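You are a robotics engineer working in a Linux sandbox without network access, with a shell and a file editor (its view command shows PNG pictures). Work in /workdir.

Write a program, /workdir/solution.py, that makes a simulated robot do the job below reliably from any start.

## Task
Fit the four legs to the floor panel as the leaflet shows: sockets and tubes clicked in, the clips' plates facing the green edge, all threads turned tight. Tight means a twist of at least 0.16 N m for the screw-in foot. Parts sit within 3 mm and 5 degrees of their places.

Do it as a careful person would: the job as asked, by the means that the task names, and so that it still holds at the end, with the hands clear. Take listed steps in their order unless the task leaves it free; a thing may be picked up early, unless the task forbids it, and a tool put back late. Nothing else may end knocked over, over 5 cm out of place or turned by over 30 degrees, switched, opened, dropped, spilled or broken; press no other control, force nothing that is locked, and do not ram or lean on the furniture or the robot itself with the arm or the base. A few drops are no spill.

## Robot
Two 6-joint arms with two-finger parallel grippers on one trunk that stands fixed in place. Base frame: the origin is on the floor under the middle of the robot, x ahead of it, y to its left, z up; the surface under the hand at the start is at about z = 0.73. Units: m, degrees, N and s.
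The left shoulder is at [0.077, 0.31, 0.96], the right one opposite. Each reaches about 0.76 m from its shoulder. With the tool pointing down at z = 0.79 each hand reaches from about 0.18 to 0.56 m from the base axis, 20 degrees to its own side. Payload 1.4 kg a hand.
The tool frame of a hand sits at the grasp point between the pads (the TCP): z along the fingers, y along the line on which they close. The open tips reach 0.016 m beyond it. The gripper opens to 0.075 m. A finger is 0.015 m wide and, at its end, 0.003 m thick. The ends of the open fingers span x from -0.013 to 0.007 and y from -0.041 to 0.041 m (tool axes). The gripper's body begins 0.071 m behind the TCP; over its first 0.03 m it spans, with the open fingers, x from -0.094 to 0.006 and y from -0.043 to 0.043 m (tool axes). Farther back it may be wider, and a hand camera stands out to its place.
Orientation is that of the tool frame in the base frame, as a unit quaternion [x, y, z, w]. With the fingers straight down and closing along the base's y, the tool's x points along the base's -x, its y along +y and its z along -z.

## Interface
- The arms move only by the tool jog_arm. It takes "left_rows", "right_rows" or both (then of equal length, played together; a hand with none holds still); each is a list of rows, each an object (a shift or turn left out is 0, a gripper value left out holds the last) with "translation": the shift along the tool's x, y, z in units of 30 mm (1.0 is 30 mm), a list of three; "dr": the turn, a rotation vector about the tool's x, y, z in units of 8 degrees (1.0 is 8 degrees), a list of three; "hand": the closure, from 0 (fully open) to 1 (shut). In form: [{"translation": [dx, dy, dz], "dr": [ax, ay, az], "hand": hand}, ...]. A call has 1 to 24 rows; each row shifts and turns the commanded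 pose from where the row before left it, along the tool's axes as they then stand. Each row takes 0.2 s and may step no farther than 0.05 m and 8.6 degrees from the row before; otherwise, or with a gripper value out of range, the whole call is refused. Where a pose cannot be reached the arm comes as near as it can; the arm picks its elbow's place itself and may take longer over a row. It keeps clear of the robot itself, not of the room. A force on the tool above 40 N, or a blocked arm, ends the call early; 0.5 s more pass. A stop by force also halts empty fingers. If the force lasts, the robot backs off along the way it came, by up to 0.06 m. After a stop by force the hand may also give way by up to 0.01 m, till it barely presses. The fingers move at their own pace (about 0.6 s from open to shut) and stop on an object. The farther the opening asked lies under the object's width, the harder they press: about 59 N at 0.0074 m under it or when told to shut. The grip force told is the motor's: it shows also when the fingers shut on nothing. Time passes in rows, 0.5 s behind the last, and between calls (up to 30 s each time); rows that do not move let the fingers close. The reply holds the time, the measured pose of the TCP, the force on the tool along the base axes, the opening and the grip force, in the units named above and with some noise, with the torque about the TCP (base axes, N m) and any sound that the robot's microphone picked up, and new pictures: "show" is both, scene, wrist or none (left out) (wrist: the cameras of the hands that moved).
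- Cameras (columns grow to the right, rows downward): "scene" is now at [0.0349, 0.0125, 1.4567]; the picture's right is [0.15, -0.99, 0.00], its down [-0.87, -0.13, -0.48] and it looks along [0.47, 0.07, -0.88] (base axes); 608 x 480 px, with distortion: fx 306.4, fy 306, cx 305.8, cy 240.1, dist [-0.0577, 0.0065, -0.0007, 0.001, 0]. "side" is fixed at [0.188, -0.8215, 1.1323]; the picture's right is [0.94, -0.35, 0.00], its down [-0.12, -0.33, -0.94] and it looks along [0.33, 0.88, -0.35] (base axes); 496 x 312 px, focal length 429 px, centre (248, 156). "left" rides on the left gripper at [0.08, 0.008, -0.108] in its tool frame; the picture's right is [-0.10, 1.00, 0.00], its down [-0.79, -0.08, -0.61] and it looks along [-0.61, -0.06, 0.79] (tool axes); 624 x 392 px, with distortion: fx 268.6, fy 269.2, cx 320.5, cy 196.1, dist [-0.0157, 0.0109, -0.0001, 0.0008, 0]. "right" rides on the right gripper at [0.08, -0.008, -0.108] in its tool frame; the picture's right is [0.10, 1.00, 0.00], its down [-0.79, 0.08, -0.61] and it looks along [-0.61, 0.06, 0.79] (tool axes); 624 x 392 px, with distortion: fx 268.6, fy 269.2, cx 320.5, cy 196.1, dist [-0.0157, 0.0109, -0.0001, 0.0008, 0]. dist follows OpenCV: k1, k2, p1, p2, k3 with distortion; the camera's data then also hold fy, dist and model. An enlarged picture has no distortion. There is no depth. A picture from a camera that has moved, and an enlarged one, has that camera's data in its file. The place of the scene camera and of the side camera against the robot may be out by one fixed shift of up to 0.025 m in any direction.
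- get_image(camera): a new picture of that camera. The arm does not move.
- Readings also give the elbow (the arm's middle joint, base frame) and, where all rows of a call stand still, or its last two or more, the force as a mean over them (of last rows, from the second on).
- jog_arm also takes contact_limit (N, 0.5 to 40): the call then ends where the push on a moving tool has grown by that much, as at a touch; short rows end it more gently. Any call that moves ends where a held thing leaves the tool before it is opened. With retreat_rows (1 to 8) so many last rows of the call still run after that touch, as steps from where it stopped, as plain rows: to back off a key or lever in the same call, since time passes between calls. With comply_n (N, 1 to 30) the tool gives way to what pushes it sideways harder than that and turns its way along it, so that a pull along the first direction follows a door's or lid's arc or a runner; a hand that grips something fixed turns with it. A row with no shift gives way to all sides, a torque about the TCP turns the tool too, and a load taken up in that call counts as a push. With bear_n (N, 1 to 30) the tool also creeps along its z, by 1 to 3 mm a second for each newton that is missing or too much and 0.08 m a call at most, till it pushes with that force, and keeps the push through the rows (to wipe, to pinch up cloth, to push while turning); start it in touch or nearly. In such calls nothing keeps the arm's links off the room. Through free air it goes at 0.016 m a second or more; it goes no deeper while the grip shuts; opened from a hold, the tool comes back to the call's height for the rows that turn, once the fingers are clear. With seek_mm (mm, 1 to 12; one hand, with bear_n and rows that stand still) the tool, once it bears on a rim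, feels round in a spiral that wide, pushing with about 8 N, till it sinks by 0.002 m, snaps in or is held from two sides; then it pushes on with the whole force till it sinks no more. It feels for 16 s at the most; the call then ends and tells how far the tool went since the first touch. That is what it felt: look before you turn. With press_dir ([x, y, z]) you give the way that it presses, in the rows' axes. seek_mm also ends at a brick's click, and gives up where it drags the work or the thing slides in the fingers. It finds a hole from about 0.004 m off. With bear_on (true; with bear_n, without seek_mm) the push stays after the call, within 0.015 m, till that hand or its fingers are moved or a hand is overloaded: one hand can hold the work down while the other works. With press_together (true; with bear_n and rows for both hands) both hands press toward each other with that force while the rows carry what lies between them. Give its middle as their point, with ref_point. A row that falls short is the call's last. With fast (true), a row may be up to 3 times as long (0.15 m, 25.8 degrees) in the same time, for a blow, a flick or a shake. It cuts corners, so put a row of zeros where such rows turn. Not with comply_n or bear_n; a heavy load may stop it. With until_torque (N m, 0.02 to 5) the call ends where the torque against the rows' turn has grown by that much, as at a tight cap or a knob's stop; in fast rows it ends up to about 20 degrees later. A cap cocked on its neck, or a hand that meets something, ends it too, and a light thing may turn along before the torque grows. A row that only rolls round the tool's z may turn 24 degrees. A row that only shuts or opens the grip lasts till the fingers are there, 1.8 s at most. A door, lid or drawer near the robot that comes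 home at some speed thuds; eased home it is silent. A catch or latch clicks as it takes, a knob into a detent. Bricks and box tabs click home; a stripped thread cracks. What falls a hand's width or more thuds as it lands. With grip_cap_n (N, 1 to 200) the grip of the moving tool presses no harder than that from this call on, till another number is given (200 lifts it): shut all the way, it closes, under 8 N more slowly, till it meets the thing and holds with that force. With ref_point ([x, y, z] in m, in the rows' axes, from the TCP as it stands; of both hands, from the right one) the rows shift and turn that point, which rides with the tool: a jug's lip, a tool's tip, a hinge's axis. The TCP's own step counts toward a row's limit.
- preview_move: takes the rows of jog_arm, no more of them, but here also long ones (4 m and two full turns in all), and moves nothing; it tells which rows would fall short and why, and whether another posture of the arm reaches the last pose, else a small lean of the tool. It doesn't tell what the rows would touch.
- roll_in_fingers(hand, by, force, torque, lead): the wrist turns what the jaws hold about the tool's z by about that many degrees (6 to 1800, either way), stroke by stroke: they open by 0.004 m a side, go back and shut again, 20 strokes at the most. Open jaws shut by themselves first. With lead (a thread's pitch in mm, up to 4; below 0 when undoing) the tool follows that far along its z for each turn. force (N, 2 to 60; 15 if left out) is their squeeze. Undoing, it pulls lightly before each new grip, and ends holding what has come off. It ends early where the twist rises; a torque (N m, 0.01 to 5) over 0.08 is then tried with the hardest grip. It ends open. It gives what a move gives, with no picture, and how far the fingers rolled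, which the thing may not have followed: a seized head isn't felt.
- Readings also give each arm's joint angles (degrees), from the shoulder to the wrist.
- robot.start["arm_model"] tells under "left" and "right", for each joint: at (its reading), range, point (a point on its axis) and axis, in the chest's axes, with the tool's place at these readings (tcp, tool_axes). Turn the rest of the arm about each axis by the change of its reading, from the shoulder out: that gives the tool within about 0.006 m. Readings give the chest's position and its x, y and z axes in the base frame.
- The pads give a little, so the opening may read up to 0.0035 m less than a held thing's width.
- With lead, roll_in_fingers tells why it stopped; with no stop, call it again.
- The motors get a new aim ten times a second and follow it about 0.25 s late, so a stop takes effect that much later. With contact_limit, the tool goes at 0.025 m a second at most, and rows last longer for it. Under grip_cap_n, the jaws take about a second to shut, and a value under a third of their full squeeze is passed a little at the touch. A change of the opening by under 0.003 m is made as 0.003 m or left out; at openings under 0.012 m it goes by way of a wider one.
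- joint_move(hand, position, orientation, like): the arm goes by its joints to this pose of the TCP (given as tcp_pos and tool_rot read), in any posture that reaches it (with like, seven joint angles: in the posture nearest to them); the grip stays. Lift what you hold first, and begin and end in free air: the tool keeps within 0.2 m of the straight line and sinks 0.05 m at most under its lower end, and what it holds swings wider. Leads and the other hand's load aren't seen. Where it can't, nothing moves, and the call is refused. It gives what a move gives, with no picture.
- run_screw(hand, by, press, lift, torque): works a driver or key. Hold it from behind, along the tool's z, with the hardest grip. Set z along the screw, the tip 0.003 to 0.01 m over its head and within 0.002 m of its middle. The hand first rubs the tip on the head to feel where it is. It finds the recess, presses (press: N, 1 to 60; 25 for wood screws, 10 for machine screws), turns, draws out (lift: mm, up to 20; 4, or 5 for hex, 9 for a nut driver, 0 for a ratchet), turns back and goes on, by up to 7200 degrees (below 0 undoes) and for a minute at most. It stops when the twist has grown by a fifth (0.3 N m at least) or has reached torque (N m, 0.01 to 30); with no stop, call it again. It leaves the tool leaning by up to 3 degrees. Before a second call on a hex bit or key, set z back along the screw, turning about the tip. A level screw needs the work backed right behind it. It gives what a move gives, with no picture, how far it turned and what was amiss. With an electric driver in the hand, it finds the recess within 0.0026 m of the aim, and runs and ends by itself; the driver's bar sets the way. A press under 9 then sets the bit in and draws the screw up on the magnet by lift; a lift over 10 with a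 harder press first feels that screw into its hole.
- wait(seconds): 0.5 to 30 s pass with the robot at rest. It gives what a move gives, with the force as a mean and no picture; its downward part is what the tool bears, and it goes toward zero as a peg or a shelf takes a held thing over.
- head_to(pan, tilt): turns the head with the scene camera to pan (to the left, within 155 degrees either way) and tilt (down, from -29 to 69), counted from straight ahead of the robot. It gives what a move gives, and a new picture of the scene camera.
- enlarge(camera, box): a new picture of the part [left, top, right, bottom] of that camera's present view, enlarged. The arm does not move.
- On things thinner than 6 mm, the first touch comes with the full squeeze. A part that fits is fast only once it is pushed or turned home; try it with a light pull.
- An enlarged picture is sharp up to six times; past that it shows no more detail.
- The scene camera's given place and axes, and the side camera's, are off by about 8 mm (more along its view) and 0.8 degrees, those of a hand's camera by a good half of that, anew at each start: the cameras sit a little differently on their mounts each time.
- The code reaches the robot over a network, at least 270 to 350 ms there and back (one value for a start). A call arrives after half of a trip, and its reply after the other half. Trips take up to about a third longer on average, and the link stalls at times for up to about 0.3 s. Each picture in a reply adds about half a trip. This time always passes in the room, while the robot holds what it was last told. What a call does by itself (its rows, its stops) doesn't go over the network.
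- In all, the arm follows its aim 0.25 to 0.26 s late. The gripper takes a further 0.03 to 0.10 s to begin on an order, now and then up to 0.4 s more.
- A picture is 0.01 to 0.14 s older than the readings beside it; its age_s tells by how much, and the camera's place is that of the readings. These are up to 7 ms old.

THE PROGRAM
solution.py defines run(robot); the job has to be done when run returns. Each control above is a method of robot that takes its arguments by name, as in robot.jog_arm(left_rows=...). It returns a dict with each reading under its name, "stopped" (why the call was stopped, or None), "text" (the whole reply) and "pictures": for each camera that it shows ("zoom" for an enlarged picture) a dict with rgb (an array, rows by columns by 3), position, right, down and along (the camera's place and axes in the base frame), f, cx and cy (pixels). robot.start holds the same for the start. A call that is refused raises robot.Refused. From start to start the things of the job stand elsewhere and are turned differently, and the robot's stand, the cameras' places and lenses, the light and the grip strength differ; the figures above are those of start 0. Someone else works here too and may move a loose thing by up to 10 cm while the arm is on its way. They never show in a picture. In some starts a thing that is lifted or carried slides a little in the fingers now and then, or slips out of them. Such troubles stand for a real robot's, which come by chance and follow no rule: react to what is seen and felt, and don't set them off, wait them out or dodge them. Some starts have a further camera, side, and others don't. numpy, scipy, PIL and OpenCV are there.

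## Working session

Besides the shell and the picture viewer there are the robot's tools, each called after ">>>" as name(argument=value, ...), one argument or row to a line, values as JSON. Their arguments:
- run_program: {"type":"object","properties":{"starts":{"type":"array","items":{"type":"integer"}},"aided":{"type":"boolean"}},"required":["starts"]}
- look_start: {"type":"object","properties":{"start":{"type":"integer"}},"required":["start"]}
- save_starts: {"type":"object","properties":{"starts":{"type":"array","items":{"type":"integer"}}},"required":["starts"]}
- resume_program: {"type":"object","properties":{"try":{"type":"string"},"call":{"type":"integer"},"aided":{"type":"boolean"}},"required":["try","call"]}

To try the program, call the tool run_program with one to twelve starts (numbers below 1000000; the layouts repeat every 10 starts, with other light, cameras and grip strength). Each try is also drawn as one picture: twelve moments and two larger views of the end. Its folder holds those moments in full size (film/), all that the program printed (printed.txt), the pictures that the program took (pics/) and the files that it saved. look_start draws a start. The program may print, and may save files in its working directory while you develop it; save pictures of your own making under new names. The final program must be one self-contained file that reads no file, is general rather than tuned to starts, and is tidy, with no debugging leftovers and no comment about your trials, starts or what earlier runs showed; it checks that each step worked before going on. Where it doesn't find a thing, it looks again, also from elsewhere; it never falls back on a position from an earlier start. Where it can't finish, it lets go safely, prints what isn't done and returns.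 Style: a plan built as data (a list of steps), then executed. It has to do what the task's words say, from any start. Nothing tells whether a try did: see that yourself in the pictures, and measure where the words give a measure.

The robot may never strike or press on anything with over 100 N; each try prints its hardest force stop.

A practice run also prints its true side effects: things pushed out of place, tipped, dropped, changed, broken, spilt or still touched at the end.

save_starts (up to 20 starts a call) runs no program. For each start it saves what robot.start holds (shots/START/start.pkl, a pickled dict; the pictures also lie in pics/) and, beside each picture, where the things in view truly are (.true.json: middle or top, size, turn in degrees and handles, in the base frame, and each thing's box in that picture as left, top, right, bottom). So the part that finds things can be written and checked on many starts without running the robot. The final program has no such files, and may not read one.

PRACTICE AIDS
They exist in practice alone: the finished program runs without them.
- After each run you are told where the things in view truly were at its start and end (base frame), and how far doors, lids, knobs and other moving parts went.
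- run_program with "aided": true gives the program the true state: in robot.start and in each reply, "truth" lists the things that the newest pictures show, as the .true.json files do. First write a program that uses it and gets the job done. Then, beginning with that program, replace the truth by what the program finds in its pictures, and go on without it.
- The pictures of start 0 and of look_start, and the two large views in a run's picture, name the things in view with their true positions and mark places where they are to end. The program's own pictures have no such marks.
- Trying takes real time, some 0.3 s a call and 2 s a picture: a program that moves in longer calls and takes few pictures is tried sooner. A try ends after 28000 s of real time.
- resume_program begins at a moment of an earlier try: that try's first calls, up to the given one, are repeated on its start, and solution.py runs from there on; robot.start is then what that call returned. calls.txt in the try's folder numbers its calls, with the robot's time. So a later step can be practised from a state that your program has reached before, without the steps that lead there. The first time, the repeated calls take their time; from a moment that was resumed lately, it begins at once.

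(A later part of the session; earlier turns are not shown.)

```bash
cd /workdir; cat src/g_plan.py
```

```text
# --------------------------------------------------------------------------------------
# Choosing grasps, and resting places where one grasp cannot do it all
# --------------------------------------------------------------------------------------

STAND_OFF = 0.048                                   # the hand looks at a part from this far back
HOVER = 0.018                                       # and at a leg with the part this far above it
MOST_DEFLECTION = 20 * DEG                          # of a joint, in a short push
MOVE_COST = 10.0
ENTRIES = [(room * MM, shift(0, aside * MM, -short * MM), cost) for room, aside, short, cost in (
    (7, 0, 0, 0), (4, 0, 0, 1), (4, 0, 4, 1.8), (4, 3, 0, 2), (4, -3, 0, 2), (4, 7, 0, 4), (4, -7, 0, 4))]


@dataclass
class Grasp:
    """The tool's pose in a part's frame. On a round part it may be spun about the part's axis."""
    tool: np.ndarray
    width: float
    cost: float = 0.0
    seats: bool = True                              # whether the part can be put on its leg with it

    @property
    def lean(self):
        """From along the part's axis; above zero the hand's camera sees the part's side."""
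        return np.arctan2(-self.tool[2, 0], -self.tool[2, 2])


def grasps_of(kind, *groups):
    """The grasps at each (place in mm, width, cost, seats, leans, azimuths) in which the hand clears the part."""
    shape, grasps = SHAPES[kind], []
    for place, width, cost, seats, leans, azimuths in groups:
        for lean, azimuth in itertools.product(leans, azimuths):
            tool = pose(tool_axes(azimuth * DEG, lean * DEG), np.array(place) * MM) @ shift(*-PAD)
            spread_out, shut = hand_balls((width + 2 * min(width, 7)) * MM), hand_balls(width * MM)
            way_in = np.array([tool @ shift(0, 0, -back) for back in np.linspace(0, STAND_OFF, 13)])
            if ((shape.distance(apply(way_in, spread_out[:, :3])) - spread_out[:, 3]).min() > 0.8 * MM
                    and (shape.distance(apply(tool, shut[:, :3])) - shut[:, 3]).min() > -0.8 * MM):
                grasps.append(Grasp(tool, width * MM, cost, seats))
    return grasps


ALL_LEANS = [*range(-170, -60, 10), *range(-60, 60, 5), *range(60, 181, 10)]
RING_AZIMUTHS = [base + turn for base in (0, 180) for turn in (0, -20, 20, -38, 38)]
GRASPS = {
    "socket": grasps_of("socket", ((0, 0, 20), 41, 0, True, ALL_LEANS, [0]), ((0, 0, 2), 56, 3, False, ALL_LEANS, [0])),
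    "tube": grasps_of("tube", *(((0, 0, z), 32, cost, z > 40, ALL_LEANS, [0])
                                for z, cost in ((20, 0.3), (34, 0.2), (48, 0.2), (62, 0.1), (77, 0), (85, 0.5)))),
    "foot": grasps_of("foot", *(((0, 0, z), width, cost, z > 0, ALL_LEANS, [0])
                                for z, width, cost in ((9, 46.5, 0), (2, 46.5, 0.3), (14, 46.5, 0.3), (-16, 19.4, 0.5)))),
    "clip": grasps_of("clip", ((0, 0, 15), 41.6, 0, True, (-10, 0, 10), RING_AZIMUTHS),
                      ((0, 0, 17), 41.6, 0.2, True, (-35, -22, 22, 32, 40, 46), RING_AZIMUTHS),
                      ((0, 0, 9), 41.6, 1, False, range(-130, 131, 20), (0, 180)),
                      *(((-7.5, y, 17), 53, 2, False, (-110, -90, -70, -35, -20, 0, 20, 32, 40, 46, 70, 90, 110), (90, -90))
                        for y in (-12, 12))),
}
PLATE_PINCHES = grasps_of("clip", *(((-32.2, end * y, 12), 4.5, 0, True, leans, [end * azimuth]) for end in (-1, 1)
                                    for y, azimuth, leans in ((21.5, 90, range(-50, -9, 5)), (20, -90, (55, 60, 65)))))


def spins_of(kind, step):
    return pose(rot(np.arange(0, 360, step)[:, None] * DEG * EZ)) if SHAPES[kind].round else np.eye(4)[None]


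def torque_per_newton(side, q):
    """The joint torques that press straight down at the TCP."""
    return -jacobian(side, q)[..., 2, :]


def firmest_push(side, q):
    return MOST_DEFLECTION / abs(torque_per_newton(side, q) / STIFFNESS).max(-1)


def weigh_entries(bench, arm, tools, width, part, lift, slack=0.0):
    """For each tool pose, the cost of getting the fingers there and away again, and the entry that does it best.

    An entry is the room left for each finger (little at a clip's plate) and an offset of the hand. A loose part may be
    taken less deeply or off its middle, and a lying tube rolls aside. With slack, the hand may come that much closer.
    """
    loose = part is not None and part.state == "loose"
    count = 7 if loose and part.kind == "tube" and abs(part.pose[2, 2]) < 0.3 else 5 if loose else 2
    costs, chosen = np.full(len(tools), np.inf), np.zeros(len(tools), int)
    unsettled = np.arange(len(tools))
    for number, (room, offset, cost) in enumerate(ENTRIES[:count]):
        unsettled = unsettled[costs[unsettled] > cost + 0.3]
        if len(unsettled) and room < max(width, 5 * MM):
            at = tools[unsettled] @ offset
            way = [at @ shift(0, 0, -back) for back in (0, 0.018, STAND_OFF)] + [shift(0, 0, up) @ at for up in (lift / 2, lift)]
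            q, joint_room = arm.model.joints(np.array(way))
            centres, radii = arm.balls(q, width + 2 * room, loaded=False)
            gap = bench.gap(centres, radii + np.clip(0.3 * radii - 0.5 * MM, 0, 5 * MM), [part], 0.008).min(0)
            joint_room = joint_room.min(0)
            reached = joint_room > (0 if slack else 2 * DEG)
            cramped = np.maximum(1.25 - gap / (4 * MM), 0) ** 2 + np.maximum(1.25 - joint_room / (8 * DEG), 0) ** 2
            total = np.where(reached & (gap > 0.7 * MM - slack), cost + 3 * cramped, np.inf)
            chosen[unsettled[total < costs[unsettled]]] = number
            costs[unsettled] = np.minimum(costs[unsettled], total)
            unsettled = unsettled[reached & (gap > -0.012)]
    return costs, chosen


class Options:
    """What it costs each arm to take or leave a part at one pose, with each grasp and spin.

    The costs start out hopeful; check() adds what it takes to keep clear of the things round about.
    """

    def __init__(self, bench, kind, place, grasps, arms, part=None, seated=False, step=15):
        self.bench, self.place, self.grasps, self.arms, self.part = bench, place, grasps, arms, part
        self.lift = 0.0 if seated and part else SEATS[kind].depth + HOVER if seated else 0.04
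        tools = (place @ spins_of(kind, step))[None] @ np.array([grasp.tool for grasp in grasps])[:, None]
        lean = angle(tools[..., :3, 2], -EZ)
        extremes = np.array([[89, 0, -122], [-76, 0, -84], [-3, 10, 0], [-3, -10, 0]]) * MM
        lowest = (apply(tools, extremes)[..., 2] - [0.02, 0.02, 0, 0]).min(-1)
        usable = (lean < 80 * DEG) & (lowest > TABLE_TOP + 0.003)
        own = np.array([grasp.cost for grasp in grasps])[:, None] + (3 if seated else 1.2) * (lean / (45 * DEG)) ** 2
        if seated:
            usable &= np.array([grasp.seats for grasp in grasps])[:, None]
            own += np.array([2.0 * (-58 * DEG < grasp.lean < -18 * DEG) for grasp in grasps])[:, None]
        self.tools, self.costs = tools, np.full((len(arms),) + lean.shape, np.inf)
        for costs, arm in zip(self.costs, arms):
            q, room = arm.model.joints(tools[usable])
            cost = np.where(room > 3.5 * DEG, own[usable] + 3 * np.maximum(1 - room / (16 * DEG), 0) ** 2, np.inf)
            cost += 0.5 * (q[:, 5] / 1.5) ** 2 + 0.5 * q[:, 4] ** 2
            if seated and kind in ("socket", "tube"):
                reached = np.isfinite(cost)
                cost[reached] += np.clip((40 - firmest_push(arm.side, q[reached])) / 3, 0, 20 if part else 5)
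            costs[usable] = cost
        self.cost = self.costs.min(-1)
        self.checked = ~np.isfinite(self.cost)

    def check(self, a, g):
        if not self.checked[a, g]:
            costs = self.costs[a, g]
            spins = np.flatnonzero(np.isfinite(costs))
            costs[spins] += weigh_entries(self.bench, self.arms[a], self.tools[g, spins], self.grasps[g].width, self.part, self.lift)[0]
            self.cost[a, g], self.checked[a, g] = costs.min(), True

    def best(self, bias=0.0):
        """The arm, grasp and tool pose that cost least, with a bias for each."""
        while True:
            total = self.costs + bias
            a, g, spin = np.unravel_index(total.argmin(), total.shape)
            if not np.isfinite(total[a, g, spin]):
                raise Trouble("the hand has no room for that grasp")
            if self.checked[a, g]:
                return self.arms[a], self.grasps[g], self.tools[g, spin]
            self.check(a, g)


def resting_places(bench, kind, lying):
    """Poses, spread over the flat and free places of the board and the panel, at which a part can be set down."""
    shape = SHAPES[kind]
    reach = 0.055 if lying and kind == "tube" else 0.034 if lying or kind == "clip" else 0.02
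    places = corners(np.arange(-0.15, 0.171, 0.02), np.arange(-0.42, 0.421, 0.02), [0])
    under = ground(places[:, None] + np.concatenate([circle(r, 0, 20) for r in (reach, reach / 2, 0)]), bench.panel, holes=True)
    round_about = ground(places[:, None] + circle(max(reach, 0.035) + 0.01, 0), bench.panel)
    places[:, 2] = under[:, -1]
    places = places[(np.ptp(under, axis=1) == 0) & (round_about.max(1) <= places[:, 2])]
    free = bench.gap(places[:, None] + EZ * 0.025, np.zeros(1), (), 0.1, woodwork=False)
    merit = np.where(free > shape.radius * (lying or kind != "tube") + 0.025, free + 2 * (places[:, 2] - BOARD_TOP), -np.inf)
    if kind == "clip":
        axes = spun(EY * -90, 6) if lying else spun(EX * 0, 8)
    else:
        axes = tilted(({"socket": 109, "tube": 90, "foot": 93}[kind], 8)) if lying else tilted((0, 1))
    poses = []
    for _ in range(12 if len(axes) > 1 else 30):
        if not np.isfinite(merit.max(initial=-np.inf)):
            break
        place = places[merit.argmax()]
        merit[norm(places - place, axis=1) < (0.09 if len(axes) > 1 else 0.05)] = -np.inf
        poses += [pose(R, place - R @ shape.middle * [1, 1, 0] - EZ * (shape.points @ R[2]).min()) for R in axes]
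    return poses


@dataclass
class Move:
    part: Part
    arm: Arm
    grasp: Grasp
    place: np.ndarray                               # where it is set down on the way; None: it goes to its leg
    cost: float


def cheapest_chain(sources, stations, goal, bias, direct):
    """The first move of the cheapest way, by up to three moves, from a source over stations to the goal."""
    stops, count = sources + stations + [goal], len(sources)
    table = np.array([stop.cost.ravel() for stop in stops], np.float32) + np.float32(bias / 2)
    hops = np.array([(table + row).min(1) for row in table]) + MOVE_COST
    hops[:, :count] = np.inf
    np.fill_diagonal(hops, np.inf)
    hops[:count, -1] += 0 if direct else np.inf
    while True:
        to_go, onward = np.append(np.full(len(stops) - 1, np.inf), 0), []
        for _ in range(3):
            onward.append((hops + to_go).argmin(1))
            to_go = np.append((hops + to_go).min(1)[:-1], 0)
        chain_ = [int(to_go[:count].argmin())]
        if not np.isfinite(to_go[chain_[0]]):
            return None
        while chain_[-1] < len(stops) - 1:
            chain_.append(onward.pop()[chain_[-1]])
        ways = [np.unravel_index((table[i] + table[j]).argmin(), goal.cost.shape) for i, j in zip(chain_, chain_[1:])]
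        doubtful = [(i, way) for way, *ends in zip(ways, chain_, chain_[1:]) for i in ends if not stops[i].checked[way]]
        if not doubtful:
            first, second, (a, g) = stops[chain_[0]], stops[chain_[1]], ways[0]
            return Move(first.part, goal.arms[a], goal.grasps[g], None if second is goal else second.place, to_go[chain_[0]])
        for i, way in doubtful:
            stops[i].check(*way)
        for i in {i for i, _ in doubtful}:
            table[i] = stops[i].cost.ravel() + bias / 2
            least = (table + table[i]).min(1) + MOVE_COST
            hops[i], hops[:, i] = (np.where(np.isfinite(line), least, np.inf) for line in (hops[i], hops[:, i]))


def plan_move(cell, parts, leg, dither=0.0, now=None, then=None):
    """The next move that brings one of these parts, all of one kind, toward the leg; None where there is no way.

    With a bench as it will be then, the part is only set down where it can wait. Dither varies the choice.
    """
    kind, arms, now = parts[0].kind, list(cell.arms.values()), now or cell.bench
    bench, grasps = then or now, GRASPS[kind]
    bias = cell.random.uniform(0, dither, len(arms) * len(grasps))
    sources = [Options(now, kind, part.pose, grasps, arms, part, step=10) for part in parts]
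    for source in sources:
        source.costs += cell.random.uniform(0, dither)
        source.cost = source.costs.min(-1)
    goal = Options(bench, kind, bench.seat(kind, leg), grasps, arms, seated=True)
    stations, move = [], cheapest_chain(sources, [], goal, bias, not then)
    for lying, good_enough in ((False, 2.3 * MOVE_COST), (True, 3.8 * MOVE_COST)):
        if move is None or move.cost > good_enough + dither:
            stations += [Options(bench, kind, place, grasps, arms, step=20) for place in resting_places(bench, kind, lying)]
            move = cheapest_chain(sources, stations, goal, bias, not then)
    return move


def plan_making_room(cell):
    """A move that takes a part from where the legs, once they stand, would keep the hands from it."""
    bench = cell.bench
    for part in bench.parts:
        if part.state == "loose" and norm(part.middle[:2] - LEG_PLACES, axis=1).min() < 0.2:
            then = bench.ahead(part.kind)
            if plan_move(cell, [part], LAST_LEG, now=then) is None:
                move = plan_move(cell, [part], LAST_LEG, then=then)
                if move:
                    return move
    return None


def plan_next(cell, kind, leg, dither):
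    """The next move toward having a part of this kind on the leg, if need be one that clears a neighbour away."""
    bench, parts = cell.bench, cell.bench.loose(kind)
    if not parts:
        raise Trouble(f"no loose {kind} is to be seen")
    in_the_way = [part for part in parts if bench.on_panel(part)]
    move = (in_the_way and plan_move(cell, in_the_way, leg, dither)) or plan_move(cell, parts, leg, dither)
    places = np.array([part.middle for part in parts] + [bench.seat(kind, leg)[:3, 3]])
    apart = {other: norm(other.middle - places, axis=1).min() for other in bench.parts
             if other.state == "loose" and other.kind != kind and not other.shifted}
    for other in sorted(apart, key=apart.get):
        if move is None and apart[other] < 0.16:
            move = plan_move(cell, [other], LAST_LEG, dither, then=bench.ahead(other.kind))
    if move is None:
        raise Trouble(f"no {kind} can be brought to leg {leg + 1}")
    return move


def plan_rest(cell, arm):
    """The nearest place at which the held part can be set down as it lies in the fingers."""
    kind, grasp = arm.held.kind, Grasp(inverse(arm.grip), arm.width)
    for lying in (False, True):
        for place in sorted(resting_places(cell.bench, kind, lying), key=lambda T: norm(T[:3, 3] - arm.tool[:3, 3])):
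            with contextlib.suppress(Trouble):
                Options(cell.bench, kind, place, [grasp], [arm]).best()
                return place
    raise Trouble(f"there is no place to set the {kind} down")


def plan_strokes(cell, foot):
    """The arm and grasp with which a foot on its leg is best turned, and the spins at which a stroke begins and ends."""
    step, seat = 5 * DEG, cell.bench.seat("foot", foot.leg)
    best = (-np.inf,)
    for arm, grasp in itertools.product(cell.arms.values(), GRASPS["foot"]):
        if grasp.cost == 0 and -11 * DEG < grasp.lean < 51 * DEG:
            tools = seat @ spins_of("foot", 5) @ grasp.tool
            q, room = arm.model.joints(np.array([tools, shift(0, 0, -0.01) @ tools, tools @ shift(0, 0, -0.03)]))
            good = (room[:2].min(0) > 7 * DEG) & (room[2] > 2 * DEG) & (q[0, :, 2] > 30 * DEG)
            if good.any():
                centres, radii = arm.balls(q[1, good], grasp.width + 0.018, loaded=False)
                good[good] = cell.bench.gap(centres, radii, [foot], 0.012) > 4 * MM
            for first in np.flatnonzero(good):
                length = int(np.append(np.roll(good, -first)[:25], False).argmin()) - 1
                spanned = np.roll(q[0], -first, 0)[:length + 1]
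                merit = length * step - 2 * abs(grasp.lean) - 0.2 * abs(spanned[:, 5]).max()
                if length * step > 20 * DEG and merit > best[0]:
                    best = (merit, arm, grasp, (first + length) * step, first * step)
    if len(best) == 1:
        raise Trouble(f"no hand has room to turn the foot of leg {foot.leg + 1}")
    return best[1:]
```

```bash
cd /workdir; cat src/h_work.py src/i_main.py
```

```text
# --------------------------------------------------------------------------------------
# Handling the parts
# --------------------------------------------------------------------------------------

SECOND_TRIES = np.array([(0, 0), (0, 0), (1.5, 0), (-1.5, 0), (0, 1.5), (0, -1.5)]) * MM     # offsets at a hole
FIRMEST_PUSH = 37.0                                 # N
FREE_TURN = THREAD_TURN - 130 * DEG                 # so far a foot is turned in long strokes
MOST_ADRIFT = 45                                    # calls after which an arm is parked to make its aim exact again
TIGHT = 0.55                                        # N m: well over what is asked, well under what turns the panel


def stand_off(cell, arm, part, tool, opening):
    """Brings the open hand before a part and looks at it. Returns whether the part is where it was thought to be."""
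    if arm.adrift > MOST_ADRIFT:
        cell.park(arm)
    cell.travel_to(arm, tool @ shift(0, 0, -STAND_OFF), opening=min(opening, OPEN), show=True)
    cell.fix(arm, part.leg)
    before = part.pose
    if cell.sight(arm, part):
        return True
    if part.leg is not None:
        raise Trouble(f"the {part.kind} is not on leg {part.leg + 1} as it should be")
    if part.pose is before:
        cell.bench.parts.remove(part)
        cell.search(cell.wrist_view(arm))
        if cell.bench.missing(part.kind) > 0:
            raise Trouble(f"a {part.kind} is no longer where it was")
    return False


def reach_in(arm, tool, opening):
    arm.opening = min(opening, OPEN)
    arm.glide(tool @ shift(0, 0, -0.03))
    arm.settle(tool @ shift(0, 0, -0.03), within=1.2 * MM)
    arm.glide(tool, 0.008)
    arm.settle(tool, tries=1)


def check_width(arm, part, grasp):
    if abs(arm.width + 0.7 * MM - grasp.width) > 2.5 * MM:
        raise Trouble(f"the fingers have not shut on the {part.kind} as they should")


def take(cell, arm, part, grasp):
    """Grips a part, and lifts it if it is loose. Returns False, with nothing touched, if the plan no longer fits."""
    bench, loose = cell.bench, part.leg is None
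    options = Options(bench, part.kind, part.pose, [grasp], [arm], part, seated=not loose, step=5)
    hold = inverse(part.pose) @ options.best()[2]

    def entry():
        costs, chosen = weigh_entries(bench, arm, (part.pose @ hold)[None], grasp.width, part, options.lift, 2 * MM)
        room, offset, _ = ENTRIES[chosen[0]]
        return part.pose @ hold @ offset, grasp.width + 2 * room, np.isfinite(costs[0])

    if not stand_off(cell, arm, part, *entry()[:2]):
        return False
    tool, opening, clear = entry()
    if not clear:
        return False
    reach_in(arm, tool, opening)
    left_over = mismatch(inverse(hold), inverse(arm.tool) @ part.pose, PAD)
    arm.grasp(0)
    check_width(arm, part, grasp)
    arm.held, arm.grip = part, turned_about(inverse(hold), PAD, left_over * [1, 0, 1, 0, 1, 0])
    if loose:
        part.state = "held"
        arm.rise(options.lift, rest=0)
    return True


def let_go(cell, arm):
    """Opens the fingers and draws them back."""
    part = arm.held
    arm.relax()
    room = ENTRIES[weigh_entries(cell.bench, arm, arm.tool[None], arm.width, part, 0.0, 2 * MM)[1][0]][0]
    if part.leg is None:
        part.pose, part.state = arm.tool @ arm.grip, "loose"
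    arm.held = None
    arm.grasp(min(arm.width + 2 * room + MM, OPEN))
    arm.draw_back(STAND_OFF, rest=0)


def hover(cell, arm, place, height, leg=None):
    """Carries the held part to a height over its place and looks. Returns how the part is spun about its axis there."""
    kind = arm.held.kind
    for _ in range(3):
        grasp = Grasp(inverse(arm.grip), arm.width)
        tool = Options(cell.bench, kind, place, [grasp], [arm], seated=leg is not None, step=5).best()[2]
        spin = inverse(place) @ tool @ arm.grip
        cell.travel_to(arm, shift(0, 0, height) @ tool, show=True)
        slid = cell.look_in_hand(arm)
        cell.fix(arm, leg)
        if slid < 0.008:
            break
    return spin


def set_down(cell, arm, place):
    """Sets the held part down on a flat top."""
    part, spin = arm.held, hover(cell, arm, place, 0.025)
    tool = place @ spin @ inverse(arm.grip)
    arm.glide(shift(0, 0, 0.006) @ tool, 0.008)
    arm.settle(shift(0, 0, 0.006) @ tool)
    arm.bear(shift(0, 0, -0.001) @ tool, apply(arm.grip, part.shape.middle), 1.0)
    let_go(cell, arm)
    part.pose = shift(*(part.middle - apply(place, part.shape.middle))[:2]) @ place @ spin
    part.shifted = True


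def insert(cell, arm, leg):
    """Puts the held part on its leg, as far as it slides in freely, and keeps hold of it."""
    bench, part = cell.bench, arm.held
    seat = SEATS[part.kind]
    arm.clicked = False
    for offset in SECOND_TRIES:
        spin = hover(cell, arm, bench.seat(part.kind, leg), seat.depth + HOVER, leg)

        def tool(height):
            return shift(*offset, height) @ bench.seat(part.kind, leg) @ spin @ inverse(arm.grip)

        arm.glide(tool(seat.depth + 0.006), 0.008, rest=0)
        arm.settle(tool(seat.depth - MM), apply(arm.grip, EZ * seat.tip), 0.8 * MM, above=0.006, tries=4)
        cell.look_in_hand(arm)
        cell.fix(arm, leg)
        tip = apply(arm.grip, EZ * seat.tip)
        arm.settle(tool(seat.depth - MM), tip, 0.6 * MM, above=0.006, tries=5)
        arm.lower(tip, seat.height + seat.tip + seat.depth - 0.004)
        first = min(seat.depth, 0.022)
        arm.bear(tool(seat.depth - first), tip, 4.0)
        if apply(arm.tool, tip)[2] - seat.tip - seat.height < seat.depth - 0.65 * first:
            if first < seat.depth:
                arm.bear(tool(0), tip, 2.0)
            if apply(arm.tool, tip)[2] - seat.tip - seat.height < 0.008:
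                part.pose, part.state, part.leg = bench.seat(part.kind, leg) @ spin, "placed", leg
                return
        arm.bear(tool(seat.depth + 0.015), tip, 0.0)
    raise Trouble(f"the {part.kind} does not go onto leg {leg + 1}")


def carry_out(cell, move, leg):
    if take(cell, move.arm, move.part, move.grasp):
        if move.place is None:
            insert(cell, move.arm, leg)
        else:
            set_down(cell, move.arm, move.place)


def bring(cell, kind, leg, dither):
    """Sees to it that a part of this kind is on the leg. Returns it, and the arm that still holds it, if any."""
    for count in range(8):
        part = cell.bench.on_leg(kind, leg)
        if part:
            return part, next((arm for arm in cell.arms.values() if arm.held is part), None)
        cell.sweep(kind)
        carry_out(cell, plan_next(cell, kind, leg, dither + max(0, count - 2)), leg)
    raise Trouble(f"no {kind} has got to leg {leg + 1}")


def take_on_leg(cell, part, dither):
    """Grips a part that is on its leg, with the arm and grasp that suit best for bringing it home."""
    bench, grasps = cell.bench, PLATE_PINCHES if part.kind == "clip" else GRASPS[part.kind]
    for _ in range(3):
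        now, home = (Options(bench, part.kind, place, grasps, list(cell.arms.values()), part, seated=True)
                     for place in (part.pose, bench.seat(part.kind, part.leg)))
        arm, grasp, _ = now.best((cell.random.uniform(0, dither, now.cost.shape) + 8 * np.isinf(home.cost))[..., None])
        if take(cell, arm, part, grasp):
            return arm
    raise Trouble(f"no hand has room to grip the {part.kind} on leg {part.leg + 1}")


# --------------------------------------------------------------------------------------
# The steps of the leaflet
# --------------------------------------------------------------------------------------

def press_home(arm):
    """Pushes the held part down in short pushes, each harder than the last, till it clicks."""
    part = arm.held
    tip = apply(arm.grip, EZ * SEATS[part.kind].tip)
    give = abs(arm.bearing(tip) / STIFFNESS).max()
    steady, firmest = min(12.0, 7 * DEG / give), min(FIRMEST_PUSH, MOST_DEFLECTION / give)
    try:
        arm.push(tip, np.linspace(4, steady, 4))
        for force in np.linspace(steady, firmest, int((firmest - steady) / 3) + 2)[1:]:
            if not arm.clicked:
                with contextlib.suppress(Blocked):
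                    arm.push(tip, [force, force, steady, steady])
    finally:
        if arm.clicked:
            part.state = "fitted"
    arm.push(tip, np.linspace(steady * arm.load.any(), 0, 3))


def click_in(cell, kind, leg, dither):
    part, arm = bring(cell, kind, leg, dither)
    if arm:
        if arm.clicked or firmest_push(arm.side, arm.q) > 20:
            press_home(arm)
        let_go(cell, arm)
    if part.state != "fitted":
        arm = take_on_leg(cell, part, dither)
        arm.clicked = False
        press_home(arm)
        let_go(cell, arm)
    if part.state != "fitted":
        raise Trouble(f"the {kind} on leg {leg + 1} has not clicked")
    part.pose = cell.bench.seat(kind, leg)


def slide_on(cell, kind, leg, dither):
    """Slides a clip down its tube and turns its plate toward the green edge."""
    bench = cell.bench
    clip, arm = bring(cell, kind, leg, dither)
    if arm:
        let_go(cell, arm)
        cell.fix(arm, leg)
        if not cell.sight(arm, clip):
            raise Trouble(f"the clip is not on leg {leg + 1} as it should be")
    for _ in range(4):
        if bench.looks_home(clip, 2.5 * DEG):
            clip.state = "fitted"
            return
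        arm = take_on_leg(cell, clip, dither)
        turn_clip(cell, arm)
        let_go(cell, arm)
    raise Trouble(f"the clip on leg {leg + 1} does not face the green edge")


def turn_clip(cell, arm):
    """Turns a clip, held by its plate, about its tube toward the green edge, as far as the hand can go."""
    bench, clip = cell.bench, arm.held
    clip.pose = arm.tool @ arm.grip
    askew = bench.askew(clip)
    poses = bench.seat("clip", clip.leg) @ pose(rot(np.linspace(askew, 0, int(abs(askew) / (4 * DEG)) + 2)[1:, None] * EZ))
    tools = poses @ inverse(arm.grip)
    clear = np.isfinite(weigh_entries(bench, arm, tools, arm.width, clip, 0.0)[0])
    count = int(np.append(clear, False).argmin())
    if count:
        arm.follow(arm.model.joints(tools[:count])[0])
        clip.pose = poses[count - 1]


def screw_in(cell, kind, leg, dither):
    """Turns a foot into its tube, stroke by stroke; long strokes at first, then short steps till the twist is felt."""
    bench = cell.bench
    foot, arm = bring(cell, kind, leg, dither)
    if arm:
        let_go(cell, arm)
    arm, grasp, first, last = plan_strokes(cell, foot)
    opening = grasp.width + 0.014

    def tool(spin, turned):
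        sunk = THREAD_PITCH * min(turned, THREAD_TURN) / (2 * np.pi)
        return bench.seat(kind, leg) @ pose(rot(EZ * spin), -EZ * sunk) @ grasp.tool

    def arc(start, end, screwing):
        spins = np.linspace(start, end, int(abs(end - start) / (7.5 * DEG)) + 2)[1:]
        return arm.model.joints(np.array([tool(spin, foot.turned + screwing * (start - spin)) for spin in spins]))[0]

    spin = (first + last) / 2
    stand_off(cell, arm, foot, tool(spin, foot.turned), opening)
    seen = (SEATS[kind].height - foot.pose[2, 3]) / THREAD_PITCH * 2 * np.pi
    foot.turned = np.clip(foot.turned, seen - 240 * DEG, max(seen, 0) + 240 * DEG)
    reach_in(arm, tool(spin, foot.turned), opening)
    arm.held, twist, stopped_at = foot, 0.0, -np.inf
    while foot.turned < THREAD_TURN + 540 * DEG:
        arm.grasp(0, 25 if foot.turned < FREE_TURN - (first - last) else 40)
        check_width(arm, foot, grasp)
        while spin > last + DEG and twist < TIGHT:
            step = min(spin - last, 3 * DEG if twist > 0.15 else np.clip(FREE_TURN - foot.turned, 10 * DEG, 60 * DEG))
            arm.follow(arc(spin, spin - step, True))
            spin, foot.turned = spin - step, foot.turned + step
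            twist = arm.twist()
        if twist >= TIGHT:
            if foot.turned - stopped_at < 20 * DEG:     # it has stopped at the same place with a fresh grip
                foot.pose, foot.state = tool(0, THREAD_TURN) @ inverse(grasp.tool), "fitted"
                let_go(cell, arm)
                return
            twist, stopped_at = TIGHT / 2, foot.turned
            arm.relax()
        arm.grasp(opening)
        arm.follow(arc(spin, first, False))
        spin = first
    raise Trouble(f"the foot on leg {leg + 1} does not get tight")


# --------------------------------------------------------------------------------------
# The plan and its execution
# --------------------------------------------------------------------------------------

MOST_TRIES = 8                                      # at one step


def set_up(cell, dither):
    cell.find_board()
    cell.survey()
    for arm in reversed(cell.arms.values()):
        cell.calibrate(arm)


def make_room(cell, dither):
    for _ in range(6):
        move = plan_making_room(cell)
        if move is None:
            return
        carry_out(cell, move, None)


def inspect(cell, dither):
    cell.survey()


def clear_hand(cell, arm):
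    """After a failure: sets down or lets go of what the hand holds, and draws the hand back."""
    part = arm.held
    if part and part.state == "held" and arm.width > 0.012:
        arm.relax()
        arm.rise(max(0.9 - arm.tool[2, 3], 0))
        cell.look_in_hand(arm)
        set_down(cell, arm, plan_rest(cell, arm))
    elif abs(arm.goal - park_joints(arm.side)).max() > DEG:
        arm.relax()
        arm.held = None
        if part and part.state == "held":
            cell.bench.parts.remove(part)
        if arm.opening == 0:
            arm.grasp(min(max(arm.width, 0.035) + 0.014, OPEN))
        arm.draw_back(STAND_OFF)


def put_down_anywhere(cell, arm):
    """Lowers what the hand holds till it touches something, and opens."""
    part, arm.held = arm.held, None
    if part in cell.bench.parts and part.state == "held":
        cell.bench.parts.remove(part)
        with contextlib.suppress(Trouble):
            arm.rise(min(0, BOARD_TOP + 0.012 - arm.tool[2, 3]), contact_limit=8)
    arm.grasp(min(arm.width + 0.014, OPEN))
    arm.draw_back(STAND_OFF)


def recover(cell):
    """Empties and parks both hands."""
    for arm in sorted(cell.arms.values(), key=lambda arm: -abs(arm.goal - park_joints(arm.side)).max()):
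        for way_out in (clear_hand, clear_hand, put_down_anywhere):
            try:
                way_out(cell, arm)
                cell.park(arm)
                break
            except (Trouble, cell.robot.Refused) as trouble:
                print(f"While clearing the {arm.side} hand: {trouble}.")


@dataclass
class Step:
    text: str
    action: callable
    part: tuple = ()                                # the kind and the leg, in a step that fits a part
    passed: bool = False
    tries: int = 0

    def done(self, cell):
        return cell.bench is not None and cell.bench.fitted(*self.part) if self.part else self.passed


def make_plan():
    def steps(action, kind, words):
        return [Step(words.format(leg + 1), action, (k, leg)) for k, leg in ORDER if k == kind]

    return [Step("find the kit and learn where the hands are", set_up),
            *steps(click_in, "socket", "click in the socket of leg {}"),
            Step("move parts that the legs would hem in", make_room),
            *steps(click_in, "tube", "click in the tube of leg {}"),
            *steps(slide_on, "clip", "slide a clip onto leg {}, its plate toward the green edge"),
            *steps(screw_in, "foot", "screw in the foot of leg {} till it is tight"),
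            Step("park the hands and inspect the work", inspect)]


def execute(cell, plan):
    """Does the first step that is not done, again and again; after a failure the bench is surveyed anew."""
    unsure = False
    while True:
        step = next((step for step in plan if not step.done(cell)), None)
        if step is None or step.tries >= MOST_TRIES:
            return
        try:
            if unsure and plan[0].passed:
                cell.survey()
            else:
                plan[-1].passed = False
                step.action(cell, *step.part, dither=1.5 * max(0, step.tries - 1))
                step.passed, step.tries = True, step.tries + 1
            unsure = False
        except (Trouble, cell.robot.Refused) as trouble:
            print(f"While trying to {step.text}: {trouble}.")
            step.tries, unsure = step.tries + 1, True
            if cell.bench:
                recover(cell)


def run(robot):
    cell, plan = Cell(robot), make_plan()
    try:
        execute(cell, plan)
    finally:
        if cell.bench:
            recover(cell)
        left = [step.text for step in plan if not step.done(cell)]
        print("Not done: " + "; ".join(left) + "." if left else "All four legs are fitted.")
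```

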